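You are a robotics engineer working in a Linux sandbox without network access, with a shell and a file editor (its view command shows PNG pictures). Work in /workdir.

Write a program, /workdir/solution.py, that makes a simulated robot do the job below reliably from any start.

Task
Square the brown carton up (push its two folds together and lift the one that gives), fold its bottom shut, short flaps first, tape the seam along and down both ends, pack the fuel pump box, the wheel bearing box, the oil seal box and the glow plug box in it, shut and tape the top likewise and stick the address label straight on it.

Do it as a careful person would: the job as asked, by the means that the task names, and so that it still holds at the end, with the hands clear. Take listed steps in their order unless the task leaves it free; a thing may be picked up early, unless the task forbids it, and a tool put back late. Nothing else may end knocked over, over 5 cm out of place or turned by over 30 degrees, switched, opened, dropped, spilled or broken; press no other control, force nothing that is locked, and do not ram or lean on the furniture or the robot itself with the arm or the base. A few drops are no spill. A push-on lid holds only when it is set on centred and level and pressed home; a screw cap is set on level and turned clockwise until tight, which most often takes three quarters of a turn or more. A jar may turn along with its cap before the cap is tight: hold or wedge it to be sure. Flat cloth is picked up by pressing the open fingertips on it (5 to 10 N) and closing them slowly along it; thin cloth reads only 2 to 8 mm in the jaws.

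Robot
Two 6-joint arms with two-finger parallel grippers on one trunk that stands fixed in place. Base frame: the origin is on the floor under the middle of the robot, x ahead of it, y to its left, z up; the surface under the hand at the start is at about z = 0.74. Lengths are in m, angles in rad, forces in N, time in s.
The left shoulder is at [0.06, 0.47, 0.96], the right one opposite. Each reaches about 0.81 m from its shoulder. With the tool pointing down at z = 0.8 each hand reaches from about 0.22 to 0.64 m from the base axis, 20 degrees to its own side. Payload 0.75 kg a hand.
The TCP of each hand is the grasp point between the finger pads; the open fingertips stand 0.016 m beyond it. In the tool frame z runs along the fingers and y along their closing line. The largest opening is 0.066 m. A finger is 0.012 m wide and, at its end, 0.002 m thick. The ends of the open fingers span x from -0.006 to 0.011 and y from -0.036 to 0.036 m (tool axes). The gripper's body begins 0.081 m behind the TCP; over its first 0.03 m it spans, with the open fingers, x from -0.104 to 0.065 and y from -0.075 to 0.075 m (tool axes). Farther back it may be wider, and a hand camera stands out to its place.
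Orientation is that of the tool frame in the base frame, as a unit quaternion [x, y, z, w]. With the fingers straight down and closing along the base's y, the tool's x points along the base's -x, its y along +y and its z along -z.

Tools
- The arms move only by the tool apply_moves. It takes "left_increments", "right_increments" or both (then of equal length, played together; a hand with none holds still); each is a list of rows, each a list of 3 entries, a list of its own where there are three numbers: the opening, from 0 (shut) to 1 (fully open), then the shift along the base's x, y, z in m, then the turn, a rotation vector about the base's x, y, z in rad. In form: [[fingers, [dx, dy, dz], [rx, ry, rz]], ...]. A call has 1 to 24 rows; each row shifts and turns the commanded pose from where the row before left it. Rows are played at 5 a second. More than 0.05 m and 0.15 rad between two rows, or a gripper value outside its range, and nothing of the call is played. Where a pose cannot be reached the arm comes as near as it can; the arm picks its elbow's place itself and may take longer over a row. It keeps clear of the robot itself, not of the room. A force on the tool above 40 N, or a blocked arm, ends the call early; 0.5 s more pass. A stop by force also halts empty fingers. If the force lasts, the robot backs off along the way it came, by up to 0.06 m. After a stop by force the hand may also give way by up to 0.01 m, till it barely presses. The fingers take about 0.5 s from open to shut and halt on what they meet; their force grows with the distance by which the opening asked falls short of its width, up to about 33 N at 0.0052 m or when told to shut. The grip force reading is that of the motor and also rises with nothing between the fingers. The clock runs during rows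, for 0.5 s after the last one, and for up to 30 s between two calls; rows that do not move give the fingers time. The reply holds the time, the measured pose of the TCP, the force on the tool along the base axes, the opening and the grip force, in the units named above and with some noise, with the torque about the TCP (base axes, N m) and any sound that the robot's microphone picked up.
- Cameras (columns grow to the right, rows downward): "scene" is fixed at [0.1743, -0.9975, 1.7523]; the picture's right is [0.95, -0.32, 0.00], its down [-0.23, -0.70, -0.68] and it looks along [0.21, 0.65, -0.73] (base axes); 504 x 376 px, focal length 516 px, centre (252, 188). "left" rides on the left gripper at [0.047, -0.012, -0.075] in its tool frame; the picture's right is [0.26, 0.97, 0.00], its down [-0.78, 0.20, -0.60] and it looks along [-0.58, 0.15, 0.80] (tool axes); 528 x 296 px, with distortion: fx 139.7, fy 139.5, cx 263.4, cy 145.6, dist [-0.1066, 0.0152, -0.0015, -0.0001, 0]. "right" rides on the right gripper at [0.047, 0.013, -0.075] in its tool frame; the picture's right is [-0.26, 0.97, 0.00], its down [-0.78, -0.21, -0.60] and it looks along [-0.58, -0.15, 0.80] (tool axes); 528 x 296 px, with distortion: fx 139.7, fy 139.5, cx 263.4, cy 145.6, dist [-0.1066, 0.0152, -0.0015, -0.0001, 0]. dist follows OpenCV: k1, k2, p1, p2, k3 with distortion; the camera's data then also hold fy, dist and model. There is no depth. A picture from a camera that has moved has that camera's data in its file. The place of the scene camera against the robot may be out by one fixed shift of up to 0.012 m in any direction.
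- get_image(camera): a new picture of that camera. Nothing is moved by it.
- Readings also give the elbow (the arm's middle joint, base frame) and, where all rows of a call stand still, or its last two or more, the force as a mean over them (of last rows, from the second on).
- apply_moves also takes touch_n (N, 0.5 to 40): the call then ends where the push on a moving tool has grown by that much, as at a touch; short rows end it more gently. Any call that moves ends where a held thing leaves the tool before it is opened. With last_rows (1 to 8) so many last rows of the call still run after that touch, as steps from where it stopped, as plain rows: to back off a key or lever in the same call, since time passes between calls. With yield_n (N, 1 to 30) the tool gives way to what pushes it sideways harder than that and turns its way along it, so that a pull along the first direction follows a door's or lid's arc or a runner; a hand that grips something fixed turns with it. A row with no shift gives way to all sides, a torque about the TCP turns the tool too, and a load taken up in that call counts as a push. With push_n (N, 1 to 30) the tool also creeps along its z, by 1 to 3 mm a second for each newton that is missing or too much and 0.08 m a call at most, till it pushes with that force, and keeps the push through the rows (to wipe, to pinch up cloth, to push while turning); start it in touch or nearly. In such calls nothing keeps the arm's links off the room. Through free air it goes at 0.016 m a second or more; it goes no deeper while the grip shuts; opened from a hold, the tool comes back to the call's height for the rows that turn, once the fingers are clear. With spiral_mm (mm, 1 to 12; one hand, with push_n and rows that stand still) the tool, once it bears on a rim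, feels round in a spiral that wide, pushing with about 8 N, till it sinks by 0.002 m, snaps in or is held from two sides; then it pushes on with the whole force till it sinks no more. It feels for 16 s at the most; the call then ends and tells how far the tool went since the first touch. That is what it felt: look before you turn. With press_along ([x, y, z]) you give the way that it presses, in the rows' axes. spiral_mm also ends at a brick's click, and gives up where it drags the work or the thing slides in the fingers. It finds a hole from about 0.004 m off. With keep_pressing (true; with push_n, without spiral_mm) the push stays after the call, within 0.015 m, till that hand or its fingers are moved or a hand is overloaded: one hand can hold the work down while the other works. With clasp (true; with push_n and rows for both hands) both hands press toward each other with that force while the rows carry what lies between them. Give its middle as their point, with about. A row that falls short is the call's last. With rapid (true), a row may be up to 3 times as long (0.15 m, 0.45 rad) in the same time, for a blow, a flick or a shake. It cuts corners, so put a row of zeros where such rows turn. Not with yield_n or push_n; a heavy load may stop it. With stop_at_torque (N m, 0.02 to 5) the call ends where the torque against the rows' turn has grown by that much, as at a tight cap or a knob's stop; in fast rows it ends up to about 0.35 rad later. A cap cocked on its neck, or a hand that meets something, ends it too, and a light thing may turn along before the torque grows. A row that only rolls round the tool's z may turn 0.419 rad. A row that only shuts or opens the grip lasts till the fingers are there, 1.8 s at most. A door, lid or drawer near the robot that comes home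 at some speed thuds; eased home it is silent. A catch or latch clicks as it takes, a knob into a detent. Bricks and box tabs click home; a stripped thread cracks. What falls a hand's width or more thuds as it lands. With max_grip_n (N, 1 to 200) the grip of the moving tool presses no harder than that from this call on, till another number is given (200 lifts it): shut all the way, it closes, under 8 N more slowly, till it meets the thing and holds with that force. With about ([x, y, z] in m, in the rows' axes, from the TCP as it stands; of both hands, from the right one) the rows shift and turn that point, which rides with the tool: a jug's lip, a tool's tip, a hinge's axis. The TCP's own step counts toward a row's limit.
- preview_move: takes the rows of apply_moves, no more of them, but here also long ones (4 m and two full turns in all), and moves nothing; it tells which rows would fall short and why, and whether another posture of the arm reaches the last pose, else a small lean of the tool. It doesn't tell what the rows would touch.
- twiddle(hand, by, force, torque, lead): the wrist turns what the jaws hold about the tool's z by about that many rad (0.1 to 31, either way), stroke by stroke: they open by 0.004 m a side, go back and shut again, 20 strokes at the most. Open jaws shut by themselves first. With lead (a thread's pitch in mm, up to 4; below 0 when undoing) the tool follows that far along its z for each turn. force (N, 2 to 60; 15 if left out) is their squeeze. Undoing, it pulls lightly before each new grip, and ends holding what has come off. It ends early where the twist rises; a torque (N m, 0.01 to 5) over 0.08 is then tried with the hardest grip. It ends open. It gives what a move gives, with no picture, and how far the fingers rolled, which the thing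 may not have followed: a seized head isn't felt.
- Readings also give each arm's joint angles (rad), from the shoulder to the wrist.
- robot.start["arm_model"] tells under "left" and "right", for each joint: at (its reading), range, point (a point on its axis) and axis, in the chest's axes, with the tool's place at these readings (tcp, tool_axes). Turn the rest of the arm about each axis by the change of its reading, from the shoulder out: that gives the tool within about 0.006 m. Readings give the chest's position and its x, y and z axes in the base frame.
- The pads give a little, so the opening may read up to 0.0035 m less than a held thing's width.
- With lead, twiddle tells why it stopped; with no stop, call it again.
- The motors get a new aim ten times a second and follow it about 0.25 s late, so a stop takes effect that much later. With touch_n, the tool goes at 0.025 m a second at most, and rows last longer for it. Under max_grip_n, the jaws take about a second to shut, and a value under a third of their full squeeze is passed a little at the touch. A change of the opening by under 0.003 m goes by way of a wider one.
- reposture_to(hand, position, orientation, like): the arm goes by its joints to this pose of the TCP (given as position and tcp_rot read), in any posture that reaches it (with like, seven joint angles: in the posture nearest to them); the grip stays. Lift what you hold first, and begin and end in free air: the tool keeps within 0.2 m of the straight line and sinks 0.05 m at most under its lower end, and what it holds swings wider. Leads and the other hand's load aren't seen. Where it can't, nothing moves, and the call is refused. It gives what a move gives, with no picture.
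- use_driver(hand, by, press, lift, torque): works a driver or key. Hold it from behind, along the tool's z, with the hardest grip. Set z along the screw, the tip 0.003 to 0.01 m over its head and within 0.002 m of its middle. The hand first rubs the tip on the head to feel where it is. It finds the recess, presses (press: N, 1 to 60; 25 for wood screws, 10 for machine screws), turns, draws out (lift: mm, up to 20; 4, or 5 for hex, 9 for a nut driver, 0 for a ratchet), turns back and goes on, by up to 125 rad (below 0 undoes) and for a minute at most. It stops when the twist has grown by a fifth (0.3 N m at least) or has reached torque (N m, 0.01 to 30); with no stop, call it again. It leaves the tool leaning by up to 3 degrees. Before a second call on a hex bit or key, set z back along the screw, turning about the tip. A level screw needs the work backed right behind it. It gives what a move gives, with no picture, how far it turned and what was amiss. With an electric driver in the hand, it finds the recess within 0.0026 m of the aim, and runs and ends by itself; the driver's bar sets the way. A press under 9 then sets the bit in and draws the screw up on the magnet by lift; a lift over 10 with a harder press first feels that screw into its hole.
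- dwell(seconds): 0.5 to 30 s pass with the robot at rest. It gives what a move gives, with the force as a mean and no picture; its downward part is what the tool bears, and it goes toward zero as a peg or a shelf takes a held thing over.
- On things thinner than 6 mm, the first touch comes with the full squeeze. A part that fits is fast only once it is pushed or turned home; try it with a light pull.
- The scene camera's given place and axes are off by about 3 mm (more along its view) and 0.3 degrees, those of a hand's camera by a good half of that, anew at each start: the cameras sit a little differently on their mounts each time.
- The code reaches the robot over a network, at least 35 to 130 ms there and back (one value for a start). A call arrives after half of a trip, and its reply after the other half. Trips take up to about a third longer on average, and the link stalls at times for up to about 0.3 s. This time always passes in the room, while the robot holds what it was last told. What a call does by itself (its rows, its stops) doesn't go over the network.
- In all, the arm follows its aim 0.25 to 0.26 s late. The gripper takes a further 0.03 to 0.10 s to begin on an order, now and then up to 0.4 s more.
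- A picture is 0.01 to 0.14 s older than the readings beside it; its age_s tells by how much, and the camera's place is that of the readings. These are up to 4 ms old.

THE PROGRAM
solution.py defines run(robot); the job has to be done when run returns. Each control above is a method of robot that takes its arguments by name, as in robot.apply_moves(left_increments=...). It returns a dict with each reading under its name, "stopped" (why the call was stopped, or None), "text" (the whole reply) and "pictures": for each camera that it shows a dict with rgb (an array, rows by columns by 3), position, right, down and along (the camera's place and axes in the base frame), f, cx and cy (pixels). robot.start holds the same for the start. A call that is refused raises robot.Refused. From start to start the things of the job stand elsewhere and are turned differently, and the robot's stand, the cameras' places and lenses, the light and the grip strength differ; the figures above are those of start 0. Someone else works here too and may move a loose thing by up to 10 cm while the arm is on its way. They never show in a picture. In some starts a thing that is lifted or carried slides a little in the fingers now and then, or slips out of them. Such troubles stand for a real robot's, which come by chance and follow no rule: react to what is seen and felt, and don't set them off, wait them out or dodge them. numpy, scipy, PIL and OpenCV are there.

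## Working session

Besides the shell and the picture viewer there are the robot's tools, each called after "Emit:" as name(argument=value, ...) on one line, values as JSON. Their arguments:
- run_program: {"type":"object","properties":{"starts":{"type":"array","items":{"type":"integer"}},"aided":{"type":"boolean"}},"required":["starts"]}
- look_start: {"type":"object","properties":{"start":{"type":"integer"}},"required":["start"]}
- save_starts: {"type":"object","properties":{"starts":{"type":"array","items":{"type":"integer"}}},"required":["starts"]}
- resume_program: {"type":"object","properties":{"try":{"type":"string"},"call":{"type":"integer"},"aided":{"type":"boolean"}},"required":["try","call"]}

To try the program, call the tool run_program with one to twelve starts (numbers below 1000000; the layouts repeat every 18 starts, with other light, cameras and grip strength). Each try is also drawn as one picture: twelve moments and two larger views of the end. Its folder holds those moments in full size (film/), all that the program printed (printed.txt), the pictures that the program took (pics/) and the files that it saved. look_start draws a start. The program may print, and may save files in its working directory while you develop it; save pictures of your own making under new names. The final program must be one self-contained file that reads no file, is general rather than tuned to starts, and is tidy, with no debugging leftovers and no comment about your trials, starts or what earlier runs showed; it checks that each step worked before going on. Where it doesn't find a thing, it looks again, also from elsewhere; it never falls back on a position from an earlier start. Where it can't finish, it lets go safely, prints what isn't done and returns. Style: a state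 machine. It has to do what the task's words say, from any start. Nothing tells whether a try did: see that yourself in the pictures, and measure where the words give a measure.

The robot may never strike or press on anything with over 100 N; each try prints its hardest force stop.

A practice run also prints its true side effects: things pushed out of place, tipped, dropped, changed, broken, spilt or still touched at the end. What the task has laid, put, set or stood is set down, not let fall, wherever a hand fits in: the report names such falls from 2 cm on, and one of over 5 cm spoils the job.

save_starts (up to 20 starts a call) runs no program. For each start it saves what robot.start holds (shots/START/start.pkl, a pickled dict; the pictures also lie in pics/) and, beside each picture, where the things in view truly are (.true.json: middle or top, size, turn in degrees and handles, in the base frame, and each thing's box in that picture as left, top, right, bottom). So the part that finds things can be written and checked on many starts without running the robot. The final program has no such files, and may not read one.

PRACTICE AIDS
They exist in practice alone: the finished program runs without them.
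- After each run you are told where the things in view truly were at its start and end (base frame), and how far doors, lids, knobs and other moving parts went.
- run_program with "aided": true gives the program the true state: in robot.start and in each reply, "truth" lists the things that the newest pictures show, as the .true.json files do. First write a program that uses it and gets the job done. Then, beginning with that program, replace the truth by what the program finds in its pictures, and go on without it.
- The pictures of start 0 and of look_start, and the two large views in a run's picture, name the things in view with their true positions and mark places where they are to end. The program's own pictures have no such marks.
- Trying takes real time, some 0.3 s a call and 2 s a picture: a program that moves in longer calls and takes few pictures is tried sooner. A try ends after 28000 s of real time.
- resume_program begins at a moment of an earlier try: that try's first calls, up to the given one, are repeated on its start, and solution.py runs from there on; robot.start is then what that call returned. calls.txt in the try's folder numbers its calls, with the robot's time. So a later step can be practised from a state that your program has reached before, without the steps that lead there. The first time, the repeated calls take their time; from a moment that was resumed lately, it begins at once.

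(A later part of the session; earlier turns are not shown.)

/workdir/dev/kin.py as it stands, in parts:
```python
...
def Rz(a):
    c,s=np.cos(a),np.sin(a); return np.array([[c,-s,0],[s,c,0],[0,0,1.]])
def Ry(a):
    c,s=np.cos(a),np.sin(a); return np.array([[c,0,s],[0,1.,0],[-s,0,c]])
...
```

View /workdir/v/h.png

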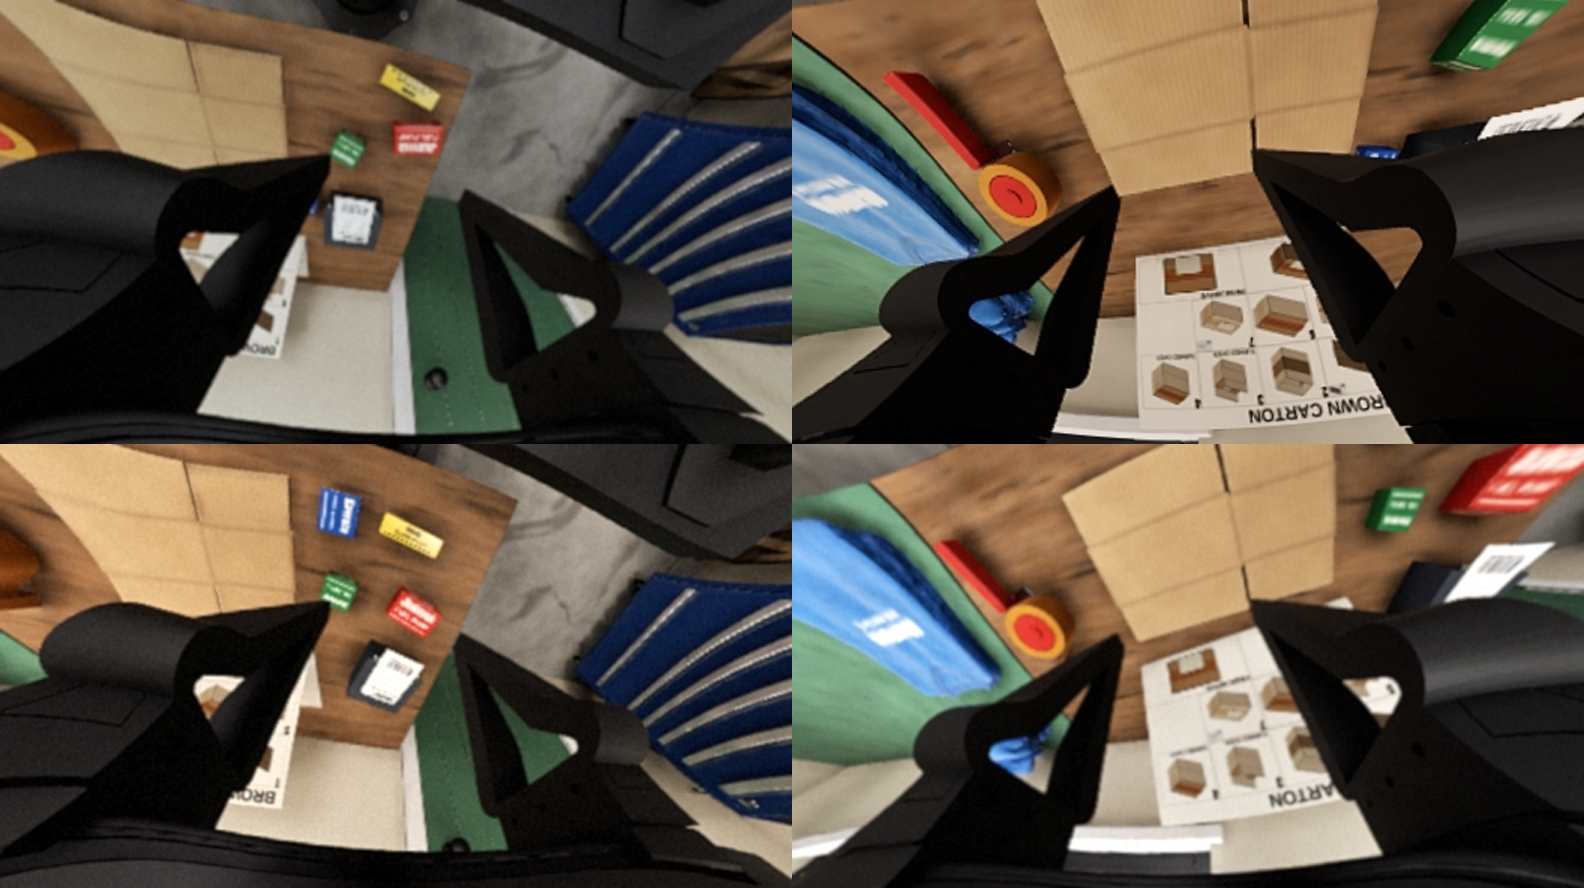

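```bash
cd /workdir/dev && cat > lib0.py <<'EOF'
import time, pickle, cv2
DOWN=np.array([[-1.,0,0],[0,1,0],[0,0,-1]])
def rv(R): return Rot.from_matrix(R).as_rotvec()
def mat(v): return Rot.from_rotvec(v).as_matrix()
def unit(v):
    v=np.asarray(v,float); return v/np.linalg.norm(v)
def frame(z,x):
    z=unit(z); x=np.asarray(x,float); x=unit(x-z*(x@z)); return np.column_stack([x,np.cross(z,x),z])
class Bot:
    def __init__(s,robot):
        s.r=robot; s.last=robot.start; s.log=[]
        s.cmd={h:list(s.meas(h)) for h in ('left','right')}
        s.grip={h:min(1.0,s.last[h+'_gripper_width']/0.066) for h in ('left','right')}
    def meas(s,h):
        return np.array(s.last[h+'_position']),Rot.from_quat(s.last[h+'_tcp_rot']).as_matrix()
    def rows(s,h,p,R,g,n):
        p0,R0=s.cmd[h]; dp=(np.asarray(p)-p0)/n; dr=rv(R@R0.T)/n
        return [[float(g),dp.tolist(),dr.tolist()] for _ in range(n)]
    def need(s,h,p,R,step,turn):
        p0,R0=s.cmd[h]
        return int(max(1,np.ceil(np.linalg.norm(np.asarray(p)-p0)/step),np.ceil(np.linalg.norm(rv(R@R0.T))/turn)))
    def move(s,step=0.04,turn=0.14,tag='',**kw):
        tg={h:kw.pop(h) for h in ('left','right') if h in kw}
        for h in tg:
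            t=list(tg[h])+[None]*2
            tg[h]=(s.cmd[h][0] if t[0] is None else np.asarray(t[0],float), s.cmd[h][1] if t[1] is None else t[1], s.grip[h] if t[2] is None else t[2])
        n=max(s.need(h,t[0],t[1],step,turn) for h,t in tg.items())
        rows={h:s.rows(h,*t,n) for h,t in tg.items()}
        for i in range(0,n,24):
            s.last=s.r.apply_moves(**{h+'_increments':rows[h][i:i+24] for h in tg},**kw)
            if s.last['stopped']: break
        for h,t in tg.items():
            s.cmd[h]=[t[0],t[1]]; s.grip[h]=t[2]
            p,R=s.meas(h)
            print(f"{tag} t={s.last['time_s']:.1f} {h} at {np.round(p,4)} err {np.round((p-t[0])*1000,1)} rot {np.round(np.degrees(rv(R@t[1].T)),1)} F {s.last[h+'_contact_force']} w {s.last[h+'_gripper_width']} ff {s.last[h+'_finger_force']} {s.last['stopped'] or ''}")
            if s.last['stopped']: s.cmd[h]=[p,R]
        return s.last
    def pic(s,c):
        r=s.r.get_image(camera=c); s.log.append(r); return r
EOF
cat > e1.py <<'EOF'
def run(robot):
    b=Bot(robot)
    print([k for k in dir(robot) if not k.startswith('_')])
    t0=time.time()
    for i in range(3): r=b.move(right=(None,))
    print(r.keys(), r['text'], list(r['pictures']), time.time()-t0)
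    for i in range(2):
        b.move(right=([0.45,-0.25,0.90],DOWN)); b.move(right=(None,))
        b.move(right=([0.45,-0.25,1.0],DOWN)); b.move(right=(None,))
    b.move(left=([0.45,0.2,1.0],DOWN))
    for p,R in (([0.52,-0.53,0.90],DOWN),([0.58,-0.52,0.85],DOWN),([0.62,-0.5,0.83],DOWN),([0.45,-0.55,0.86],DOWN),([0.56,-0.45,0.84],Rz(-1.57)@DOWN),([0.56,-0.45,0.90],DOWN),([0.56,-0.60,0.90],DOWN),([0.56,-0.60,0.83],Rz(1.57)@DOWN)):
        b.move(right=(p,R,1)); r=b.pic('right')
    print(r.keys(), r['text'], r['pictures']['right'].keys())
    b.pic('scene')
    for p,R in (([0.52,0.133,0.90],DOWN),([0.47,0.133,0.84],Ry(-0.6)@DOWN),([0.50,0.22,0.86],Rz(-1.3)@Ry(-0.6)@DOWN)):
        b.move(left=(p,R,1)); r=b.pic('left')
    pickle.dump(b.log,open('log.pkl','wb'))
EOF
cat > mk.sh <<'EOF'
#!/bin/bash
cd /workdir/dev
(sed '/^if __name__/,$d' kin.py; cat lib0.py; cat "$@") > ../solution.py
python3 -m py_compile ../solution.py
EOF
chmod +x mk.sh; ./mk.sh e1.py
```

```text
(no output)
```

Emit:
run_program(starts=[1], aided=true)

```text
start 1: the program ran to its end; ended at 34 s after 35 calls; force stops 0; side effects: none; picture: runs/002_start1/film.png
truly, at the start (base frame, m): brown carton middle [0.425, -0.127, 0.742], turned -90.0 degrees; fuel pump box middle [0.378, 0.225, 0.76], turned -78.0 degrees; brown carton inside top [0.38, -0.127, 0.818], turned -90.0 degrees; wheel bearing box middle [0.574, 0.017, 0.752], turned 171.0 degrees; oil seal box middle [0.428, 0.103, 0.756], turned -112.0 degrees; glow plug box middle [0.301, 0.192, 0.754], turned -104.0 degrees; address label middle [0.56, 0.133, 0.815], turned -90.0 degrees; brown carton back wall middle [0.425, -0.277, 0.751], turned to 178.0 degrees (shut 90.0, open 0.0); brown carton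 back top flap middle [0.514, -0.277, 0.751], turned to 0.0 degrees (shut 90.0, open 0.0); brown carton back bottom flap middle [0.336, -0.277, 0.751], turned to 0.0 degrees (shut 90.0, open 0.0); brown carton front top flap middle [0.514, -0.127, 0.742], turned to 0.0 degrees (shut 90.0, open 0.0); brown carton left wall middle [0.425, -0.092, 0.748], turned to 2.0 degrees (shut 90.0, open 0.0); brown carton left top flap middle [0.51, -0.092, 0.748], turned to 0.0 degrees (shut 90.0, open 0.0); brown carton front bottom flap middle [0.336, -0.127, 0.742], turned to 0.0 degrees (shut 90.0, open 0.0); brown carton left bottom flap middle [0.34, -0.092, 0.748], turned to 0.0 degrees (shut 90.0, open 0.0); red tape gun middle [0.464, -0.543, 0.769], turned 10.0 degrees
truly, at the end (base frame, m): brown carton middle [0.425, -0.127, 0.742], turned -90.0 degrees; fuel pump box middle [0.378, 0.225, 0.76], turned -78.0 degrees; brown carton inside top [0.38, -0.127, 0.818], turned -90.0 degrees; wheel bearing box middle [0.574, 0.017, 0.752], turned 171.0 degrees; oil seal box middle [0.428, 0.103, 0.756], turned -112.0 degrees; glow plug box middle [0.301, 0.192, 0.754], turned -104.0 degrees; address label middle [0.56, 0.133, 0.815], turned -90.0 degrees; red tape gun middle [0.464, -0.543, 0.769], turned 10.0 degrees; label feeder middle [0.586, 0.133, 0.777], turned -90.0 degrees; brown carton right top flap middle [0.51, -0.312, 0.744], turned to -0.0 degrees (shut 90.0, open 0.0); folded blue t-shirt middle [0.476, -0.892, 0.749], turned -91.0 degrees; folded blue t-shirt middle [0.459, -0.897, 0.769], turned -89.0 degrees; brown carton left top flap middle [0.51, -0.092, 0.748], turned to 0.0 degrees (shut 90.0, open 0.0); brown carton left wall middle [0.425,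 -0.092, 0.748], turned to 2.0 degrees (shut 90.0, open 0.0); brown carton back top flap middle [0.514, -0.277, 0.751], turned to 0.0 degrees (shut 90.0, open 0.0); brown carton left bottom flap middle [0.34, -0.092, 0.748], turned to 0.0 degrees (shut 90.0, open 0.0)
truly, parts that move: brown carton back wall turns from 90 (shut) to 0 (open) degrees: 178 at the start, 178 to 178 on the way, 178 at the end; brown carton back top flap turns from 90 (shut) to 0 (open) degrees: 0 at the start, 0 to 0 on the way, 0 at the end; brown carton back bottom flap turns from 90 (shut) to 0 (open) degrees: 0 at the start, 0 to 0 on the way, 0 at the end; brown carton front top flap turns from 90 (shut) to 0 (open) degrees: 0 at the start, 0 to 0 on the way, 0 at the end; brown carton left wall turns from 90 (shut) to 0 (open) degrees: 2 at the start, 2 to 2 on the way, 2 at the end; brown carton left top flap turns from 90 (shut) to 0 (open) degrees: 0 at the start, 0 to 0 on the way, 0 at the end; brown carton front bottom flap turns from 90 (shut) to 0 (open) degrees: 0 at the start, 0 to 0 on the way, 0 at the end; brown carton left bottom flap turns from 90 (shut) to 0 (open) degrees: 0 at the start, 0 to 0 on the way, 0 at the end
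055] err [0.9 0.6 5.5] rot [ 0.3 -0.3  0.1] F [0.3, 0.2, 1.5] w 0.066 ff 0.0 
 t=4.2 right at [ 0.4504 -0.2497  0.904 ] err [0.4 0.3 4. ] rot [ 0.3 -0.3  0.1] F [1.9, -0.3, 0.8] w 0.066 ff 0.0 
 t=5.3 right at [ 0.4501 -0.2497  0.99  ] err [  0.1   0.3 -10. ] rot [-0.5  0.9  0.1] F [0.1, 0.1, -0.8] w 0.066 ff 0.1 
 t=6.1 right at [ 0.45   -0.2493  0.9907] err [ 0.   0.7 -9.3] rot [-0.5  0.9  0.1] F [0.1, 0.5, -1.1] w 0.066 ff 0.0 
 t=7.3 right at [ 0.4513 -0.2491  0.9059] err [1.3 0.9 5.9] rot [ 0.3 -0.6  0. ] F [0.1, 0.0, 1.3] w 0.066 ff 0.1 
 t=8.0 right at [ 0.4513 -0.249   0.9051] err [1.3 1.  5.1] rot [ 0.3 -0.7  0.1] F [1.1, -0.8, 1.5] w 0.066 ff 0.0 
 t=9.2 right at [ 0.4494 -0.2499  0.9913] err [-0.6  0.1 -8.7] rot [-0.5  0.9  0. ] F [0.1, -0.4, -1.1] w 0.066 ff 0.0 
 t=9.9 right at [ 0.4495 -0.2497  0.9927] err [-0.5  0.3 -7.3] rot [-0.5  0.9  0. ] F [0.9, -0.2, -1.7] w 0.066 ff 0.0 
 t=11.5 left at [0.4477 0.2013 0.9993] err [-2.3  1.3 -0.7] rot [0.2 0.6 0.1] F [-3.2, 2.4, -0.5] w 0.066 ff 0.0 
 t=13.7 right at [ 0.5147 -0.5278  0.9023] err [-5.3  2.2  2.3] rot [0.7 0.2 0. ] F [-2.8, 1.5, -0.2] w 0.066 ff 0.1 
 t=14.7 right at [ 0.5745 -0.5203  0.8499] err [-5.5 -0.3 -0.1] rot [0.7 0.2 0.1] F [-3.0, -0.1, -0.2] w 0.066 ff 0.1 
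 t=15.7 right at [ 0.6153 -0.5004  0.829 ] err [-4.7 -0.4 -1. ] rot [0.7 0.2 0.2] F [-4.3, 0.1, 0.8] w 0.066 ff 0.0 
 t=17.3 right at [ 0.4505 -0.5458  0.8566] err [ 0.5  4.2 -3.4] rot [0.9 0.3 0.2] F [2.8, -0.2, -1.4] w 0.066 ff 0.1 
 t=20.4 right at [ 0.5571 -0.4523  0.8412] err [-2.9 -2.3  1.2] rot [-1.3  0.6 -0. ] F [-0.7, 0.2, 0.3] w 0.066 ff 0.0 
 t=23.4 right at [ 0.5556 -0.4472  0.8861] err [ -4.4   2.8 -13.9] rot [ 0.6  1.5 -0.2] F [-0.1, 0.1, -2.4] w 0.066 ff 0.0 
 t=24.8 right at [ 0.557  -0.5984  0.8991] err [-3.   1.6 -0.9] rot [ 0.8  0.2 -0.3] F [-4.0, 0.2, -0.3] w 0.066 ff 0.1 
 t=27.8 right at [ 0.5602 -0.5983  0.8345] err [0.2 1.7 4.5] rot [ 1.3  1.3 -0.4] F [0.3, -0.3, 1.2] w 0.066 ff 0.0 
dict_keys(['stopped', 'text', 'taken', 'truth', 'pictures']) taken dict_keys(['position', 'right', 'down', 'along', 'f', 'cx', 'cy', 'fy', 'dist', 'model', 'age_s', 'rgb'])
 t=29.4 left at [0.519  0.1389 0.8962] err [-1.   5.9 -3.8] rot [-0.1  0.6  0.1] F [-4.7, 4.0, -0.1] w 0.066 ff 0.0 
 t=31.0 left at [0.4671 0.1368 0.8276] err [ -2.9   3.8 -12.4] rot [ 0.8  1.3 -0.1] F [1.2, -1.8, -1.5] w 0.066 ff 0.1 
 t=33.6 left at [0.4937 0.2207 0.8594] err [-6.3  0.7 -0.6] rot [-0.5  1.7 -0.1] F [-3.0, 1.0, 1.7] w 0.066 ff 0.1
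```

```bash
cd /workdir; ls -R runs/002_start1 | head -70; head -30 runs/002_start1/printed.txt | cut -c1-600; head runs/002_start1/calls.txt | cut -c1-200; cat > dev/tile.py <<'EOF'
#!/usr/bin/env python3
import sys,cv2,numpy as np,os
# tile.py out cols scale files...
out,cols,sc=sys.argv[1],int(sys.argv[2]),float(sys.argv[3])
ims=[]
for f in sys.argv[4:]:
    crop=None
    if '@' in f: f,c=f.split('@'); crop=list(map(int,c.split(',')))
    im=cv2.imread(f)
    if crop: im=im[crop[1]:crop[3],crop[0]:crop[2]]
    im=cv2.resize(im,None,fx=sc,fy=sc,interpolation=cv2.INTER_CUBIC if sc>1 else cv2.INTER_AREA)
    cv2.putText(im,os.path.basename(f)[:-4],(3,14),0,0.5,(0,255,255),1)
    ims.append(im)
h=max(i.shape[0] for i in ims); w=max(i.shape[1] for i in ims)
rows=(len(ims)+cols-1)//cols
g=np.zeros((rows*h,cols*w,3),np.uint8)
for k,im in enumerate(ims): g[k//cols*h:k//cols*h+im.shape[0],k%cols*w:k%cols*w+im.shape[1]]=im
cv2.imwrite('/workdir/v/'+out+'.png',g)
EOF
chmod +x dev/tile.py; dev/tile.py a 2 1.6 $(ls runs/002_start1/pics/*right.png | tail -8)
```

```text
runs/002_start1:
calls.txt
film
film.png
log.pkl
pics
printed.txt
solution.py

runs/002_start1/film:
00_0s.png
01_5s.png
02_5s.png
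03_12s.png
04_17s.png
05_17s.png
06_23s.png
07_23s.png
08_28s.png
09_34s.png
10_34s.png
11_34s.png

runs/002_start1/pics:
000_left.json
000_left.png
000_right.json
000_right.png
000_scene.json
000_scene.png
016_right.json
016_right.png
018_right.json
018_right.png
020_right.json
020_right.png
023_right.json
023_right.png
025_right.json
025_right.png
028_right.json
028_right.png
030_right.json
030_right.png
032_right.json
032_right.png
033_scene.json
033_scene.png
035_left.json
035_left.png
037_left.json
037_left.png
040_left.json
040_left.png
['Refused', 'start']
 t=0.8 right at [ 0.4522 -0.2489  0.9691] err [ 0.7  0.2 -0.3] rot [ 0.1 -0.1 -0. ] F [1.2, 0.6, 1.3] w 0.066 ff 0.2 
 t=1.5 right at [ 0.4521 -0.249   0.9691] err [ 0.6  0.1 -0.3] rot [ 0.1 -0.1 -0. ] F [0.9, 0.7, 1.4] w 0.066 ff 0.1 
 t=2.3 right at [ 0.4521 -0.249   0.969 ] err [ 0.6  0.1 -0.4] rot [ 0.  -0.1  0. ] F [1.0, 0.1, 0.3] w 0.066 ff 0.1 
dict_keys(['stopped', 'text', 'time_s', 'left_position', 'left_tcp_rot', 'left_contact_force', 'left_mean force', 'left_torque', 'left_gripper_width', 'left_finger_force', 'left_joint angles', 'left_elbow', 'right_position', 'right_tcp_rot', 'right_contact_force', 'right_mean force', 'right_torque', 'right_gripper_width', 'right_finger_force', 'right_joint angles', 'right_elbow', "right joints allow a turn about the tool's z of", 'chest position', 'chest axes', 'truth', 'pictures']) time_s: 2.3
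left_position: [0.3137, 0.1656, 1.0768]
left_tcp_rot: [0.002, 1.0, 0.009, -0.007]
left_contact_force: [-0.9, 1.3, -0.9]
left_mean force: [-0.4, 0.64, -0.26]
left_torque: [-0.04, -0.01, -0.01]
left_gripper_width: 0.066
left_finger_force: 0.0
left_joint angles: [0.876, 0.143, 0.0, 1.333, 0.0, 1.686, 0.873]
left_elbow: [0.1249, 0.392, 1.2481]
right_position: [0.4521, -0.249, 0.969]
right_tcp_rot: [-0.002, 1.0, -0.005, -0.008]
right_contact_force: [1.0, 0.1, 0.3]
right_mean force: [1.2, 0.96, 0.47]
right_torque: [0.01, 0.03, -0.02]
right_gripper_width: 0.066
right_finger_force: 0.1
right_joint angles: [0.513, 0.349, 0.0, 1.4, 0.0, 1.412, 0.51]
right_elbow: [0.1979, -0.392, 1.222]
right joints allow a turn about the tool's z of: [2.443, -3.491]
chest position: [-0.0002, -0.0001, 0.9599]
chest axes: [[1.0, 0.0, 0.0], [0.0, 1.0, 0.0], [0.0, 0.0, 1.0]] [] 1.6228811740875244
 t=3.4 right at [ 0.4509 -0.2494  0.9055] err [0.9 0.6 5.5] rot [ 0.3 -0.3  0.1] F [0.3, 0.2, 1.5] w 0.066 ff 0.0 
 t=4.2 right at [ 0.4504 -0.2497  0.904 ] err [0.4 0.3 4. ] rot [ 0.3 -0.3  0.1] F [1.9, -0.3, 0.8] w 0.066 ff 0.0 
 t=5.3 right at [ 0.4501 -0.2497  0.99  ] err [  0.1   0.3 -10. ] rot [-0.5  0.9  0.1] F [0.1, 0.1, -0.8] w 0.066 ff 0.1 
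 t=6.1 right at [ 0.45   -0.2493  0.9907] err [ 0.   0.7 -9.3] rot [-0.5  0.9  0.1] F [0.1, 0.5, -1.1] w 0.066 ff 0.0 
1 0.8 s apply_moves
2 1.5 s apply_moves
3 2.3 s apply_moves
4 3.4 s apply_moves
5 4.2 s apply_moves
6 5.3 s apply_moves
7 6.1 s apply_moves
8 7.3 s apply_moves
9 8.0 s apply_moves
10 9.2 s apply_moves
```

View /workdir/v/a.png

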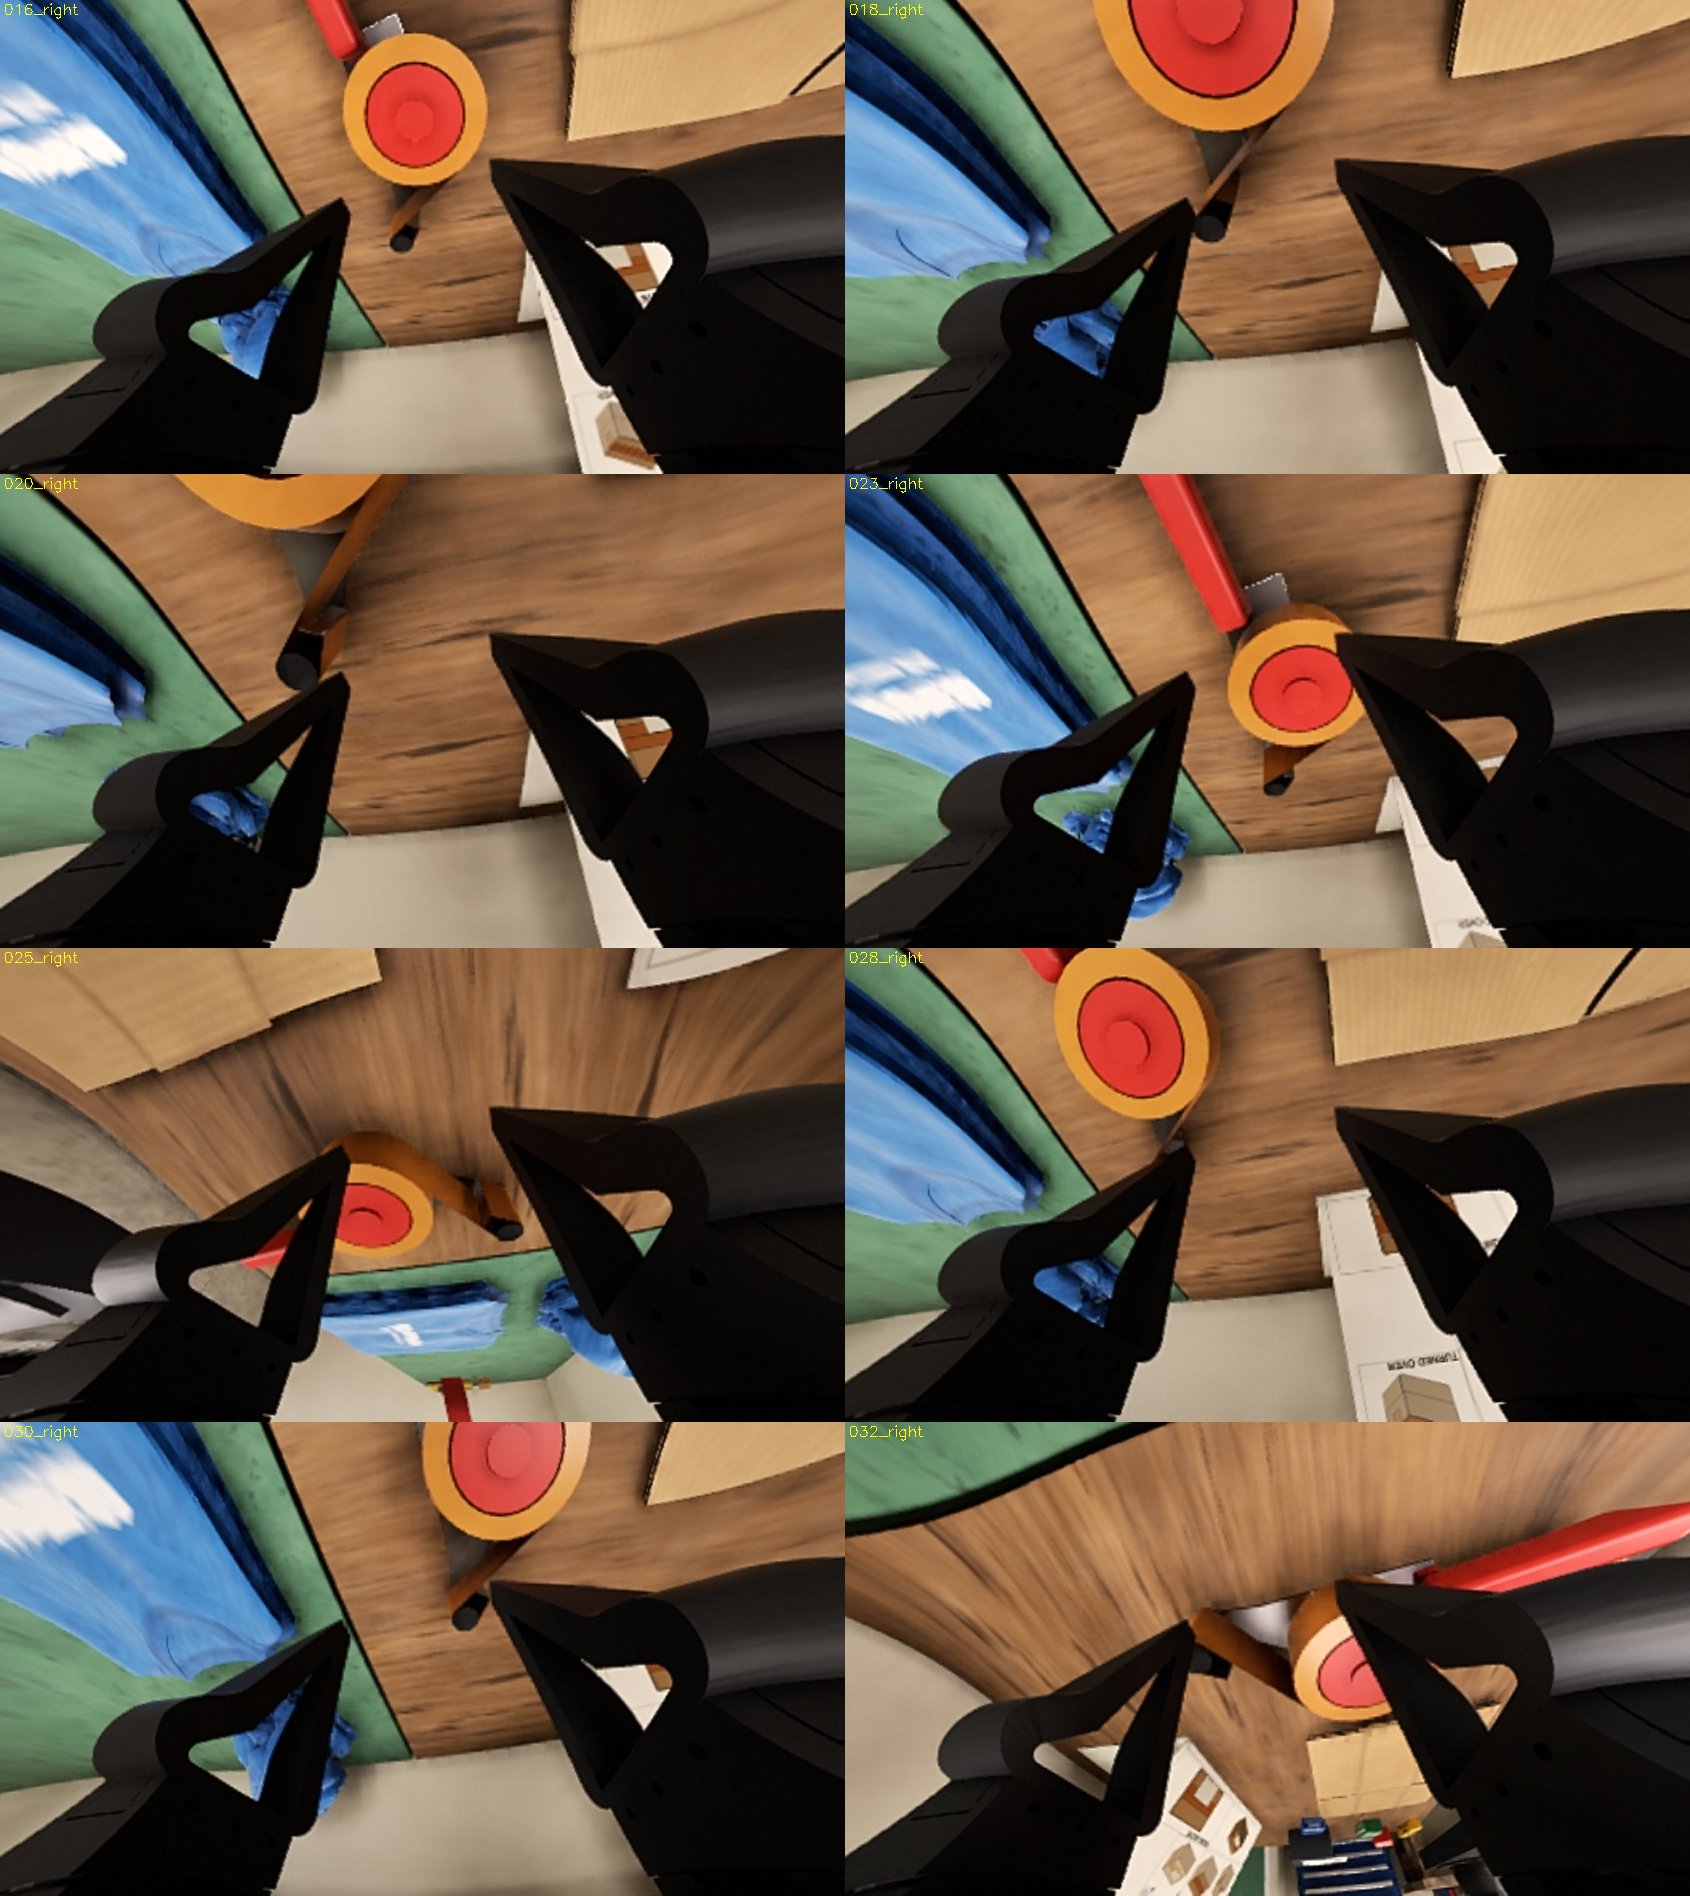

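```bash
cd /workdir; P=runs/002_start1/pics; dev/tile.py a 3 5 $P/020_right.png@140,30,250,150 $P/025_right.png@250,100,360,220 $P/032_right.png@200,80,310,200 $P/018_right.png@190,50,300,170 $P/030_right.png@240,30,350,150 $P/016_right.png@210,70,320,190; dev/tile.py b 2 1.5 $P/035_left.png $P/037_left.png $P/040_left.png $P/033_scene.png; python3 -c "
import cv2
print(cv2.imread('runs/002_start1/film.png').shape, cv2.imread('runs/002_start1/film/03_12s.png').shape)"
```

```text
(1000, 1280, 3) (400, 640, 3)
```

View /workdir/v/a.png

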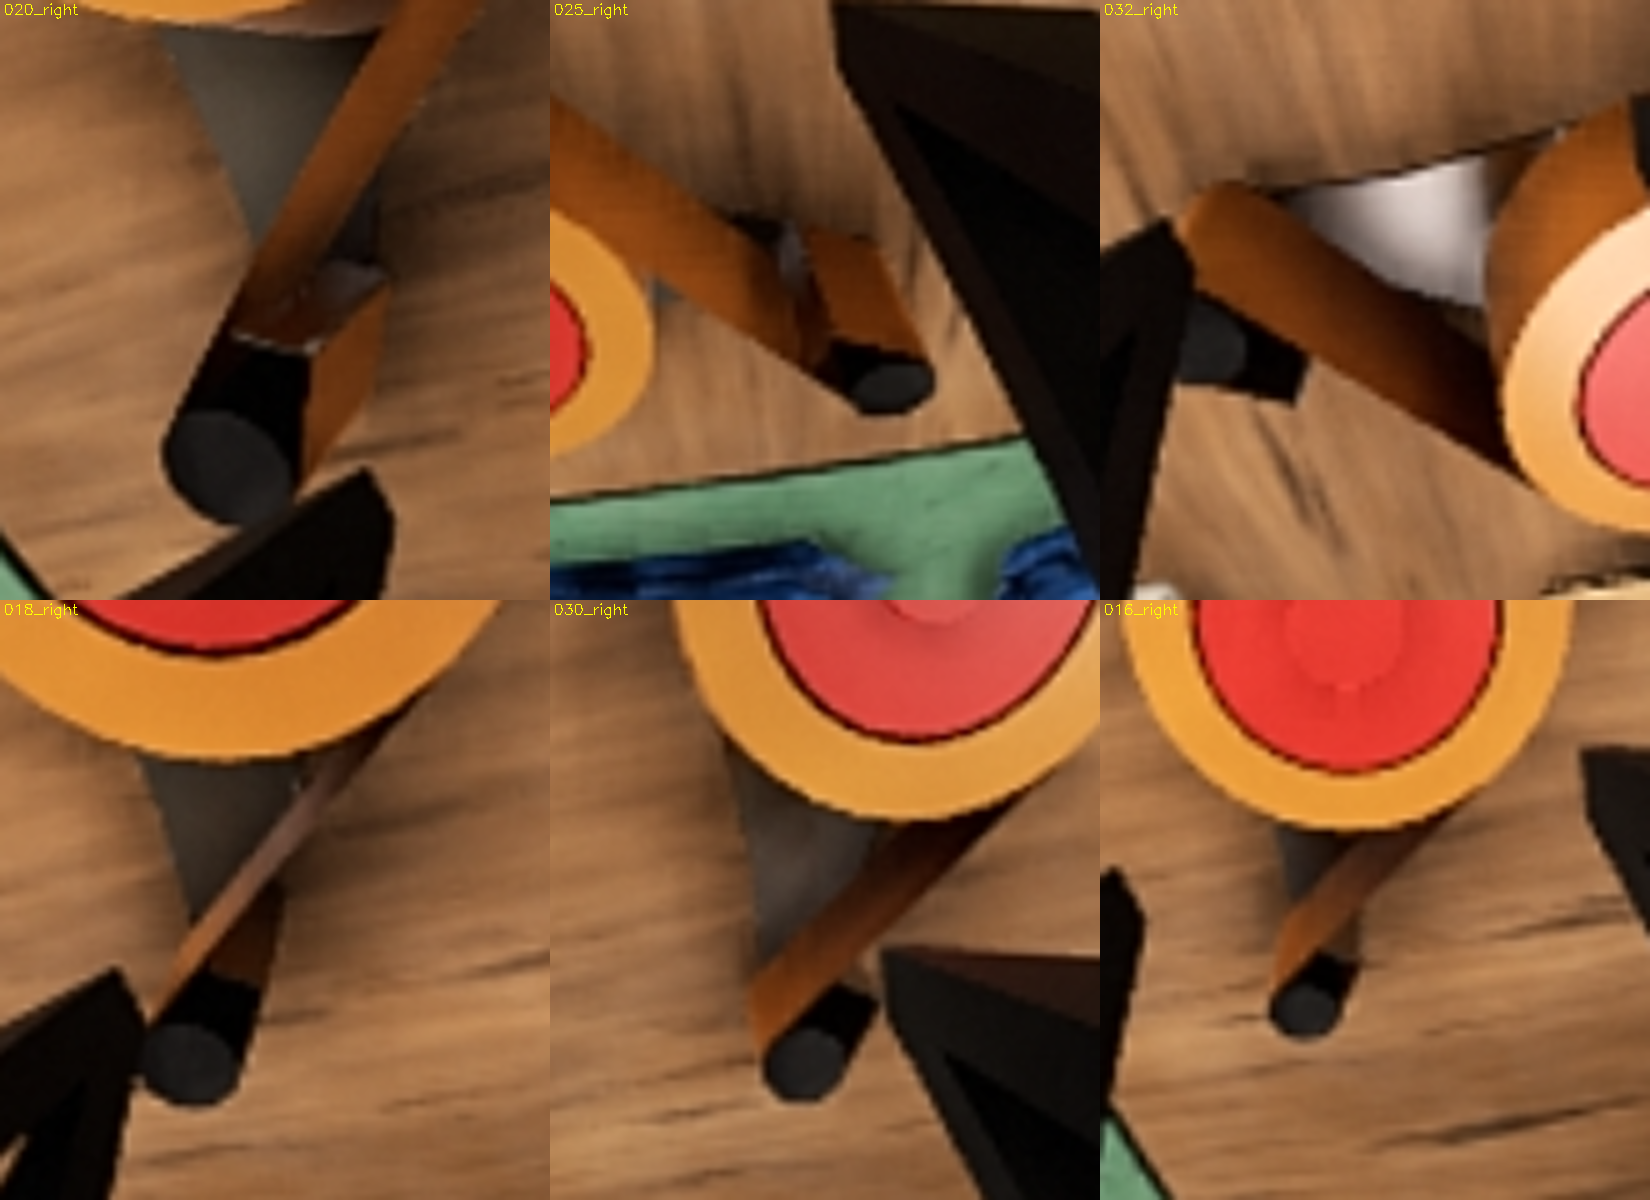

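View /workdir/v/b.png

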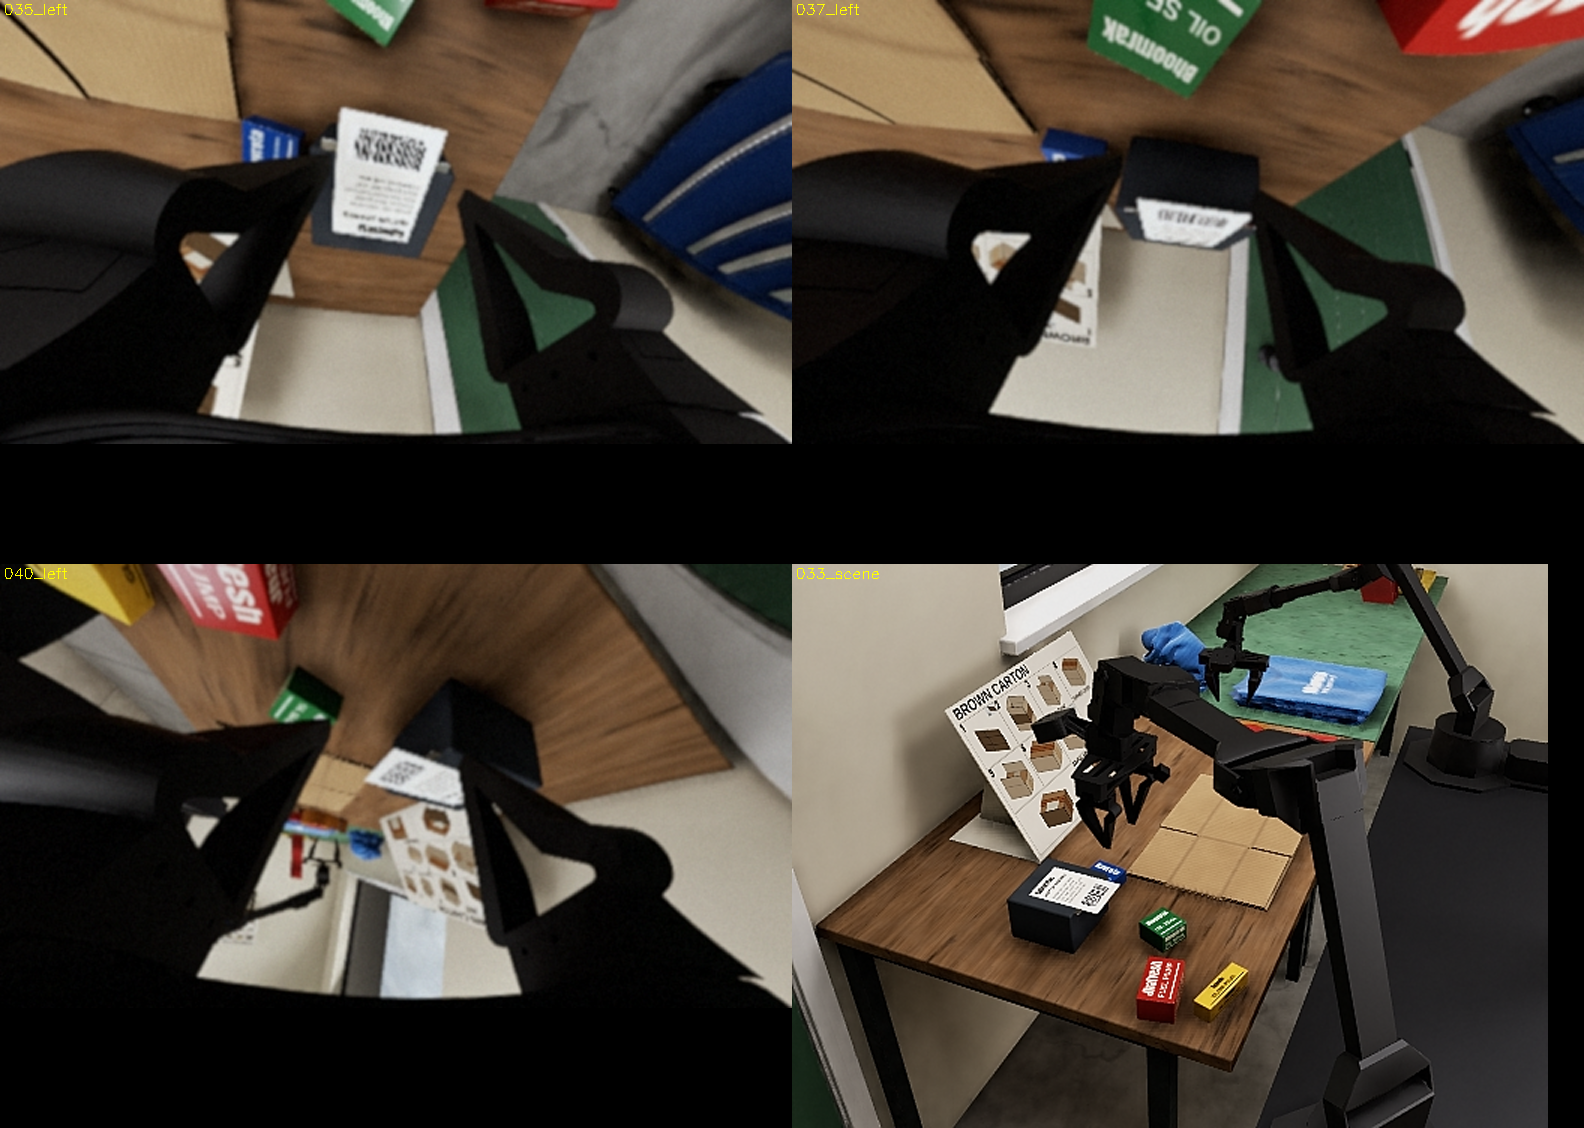

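View /workdir/runs/002_start1/film.png

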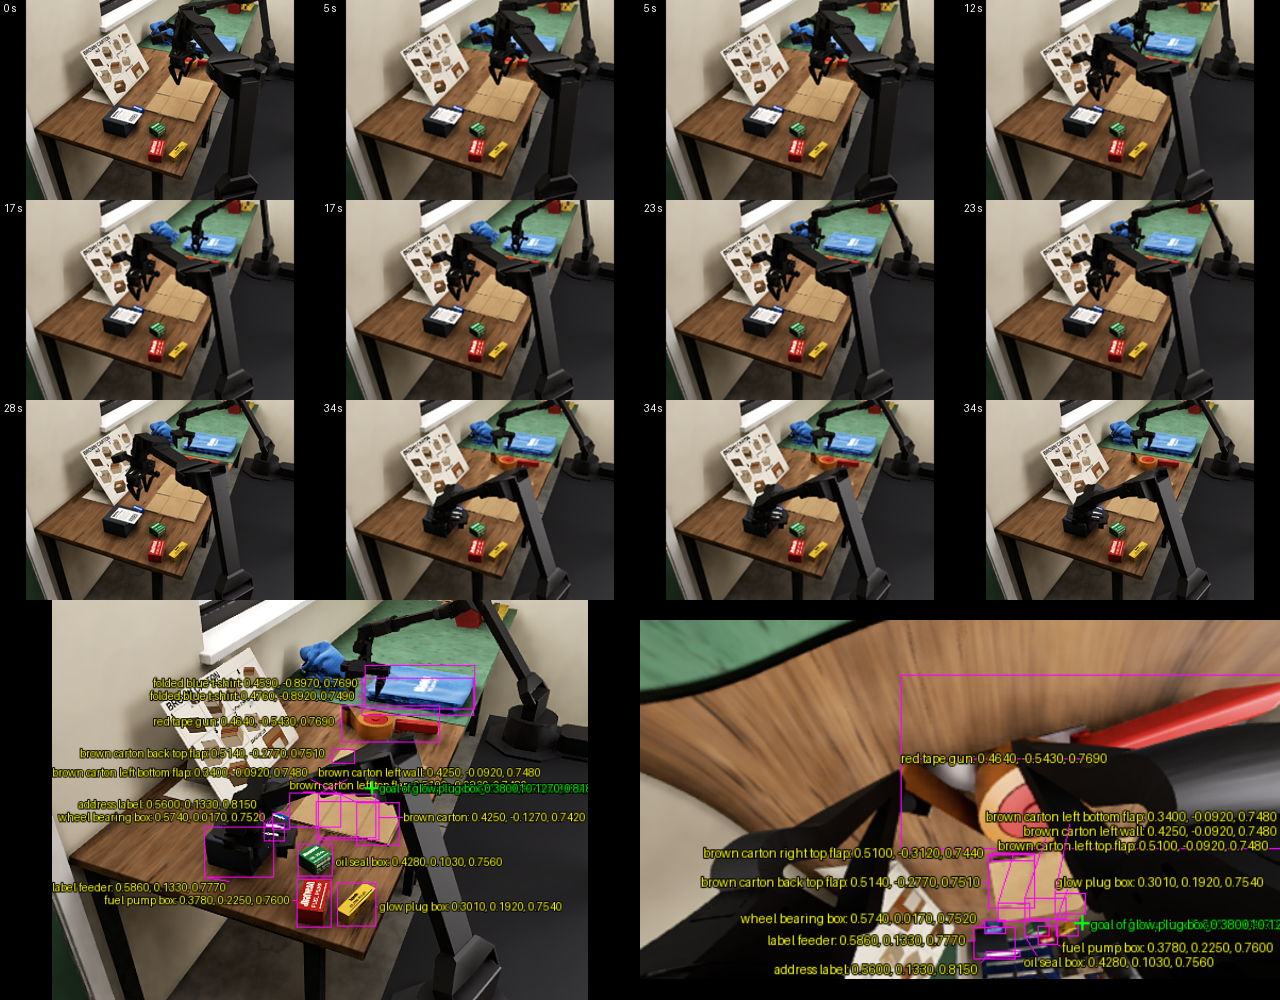

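```bash
cd /workdir/dev && cat >> lib0.py <<'EOF'
    def truth(s,tag='',cam='scene',extra=()):
        r=s.pic(cam); o=[]
        for t in r.get('truth',[]):
            n=t['name']
            if 'now' in t: o.append(f"{''.join(w[0] for w in n.split()[2:])}={t['now']:.0f}")
            elif n in('brown carton','red tape gun')+tuple(extra): o.append(f"[{n} {t['centre']} yaw {t['yaw']} tilt {t.get('tilt')}]")
        print('   TRUTH',tag,' '.join(sorted(o)))
        return r
def tool(az,tilt,roll=0.0):
    """fingers lean by tilt from straight down toward azimuth az (degrees)"""
    return Rz(np.radians(az))@Ry(-np.radians(tilt))@DOWN@Rz(np.radians(roll))
def tip(p,R): return np.asarray(p,float)-R[:,2]*0.016
EOF
cat > e2.py <<'EOF'
def run(robot):
    b=Bot(robot)
    x=0.425; yA=-0.017; yB=yA-0.22; yC=yB-0.15
    RL=tool(-90,35); RR=tool(90,25)
    b.move(left=(tip([x,yA+0.025,0.83],RL),RL,0.8),right=(tip([x,yC-0.03,0.83],RR),RR,0.8))
    b.move(left=(tip([x,yA+0.025,0.77],RL),),right=(tip([x,yC-0.03,0.77],RR),))
    b.truth('above')
    for z in (0.755,0.745,0.74,0.735):
        b.move(left=(tip([x,yA+0.025,z],RL),),right=(tip([x,yC-0.03,z],RR),))
    b.pic('left'); b.pic('right')
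    b.move(left=(tip([x,yA-0.002,0.74],RL),),right=(tip([x,yC-0.0,0.74],RR),),step=0.01)
    b.truth('touch')
    for th in (4,10,20,35,50,70,90,105):
        a=np.radians(th); r=0.138
        b.move(right=(tip([x,yB-r*np.cos(a),0.742+r*np.sin(a)],RR),),step=0.01)
        b.truth(th)
    b.pic('left'); b.pic('right')
    b.move(right=(tip([x,yB-0.12,0.89],RR),),step=0.01)
    b.truth('released')
    robot.dwell(seconds=5); b.truth('later')
    pickle.dump(b.log,open('log.pkl','wb'))
EOF
./mk.sh e2.py
```

```text
(no output)
```

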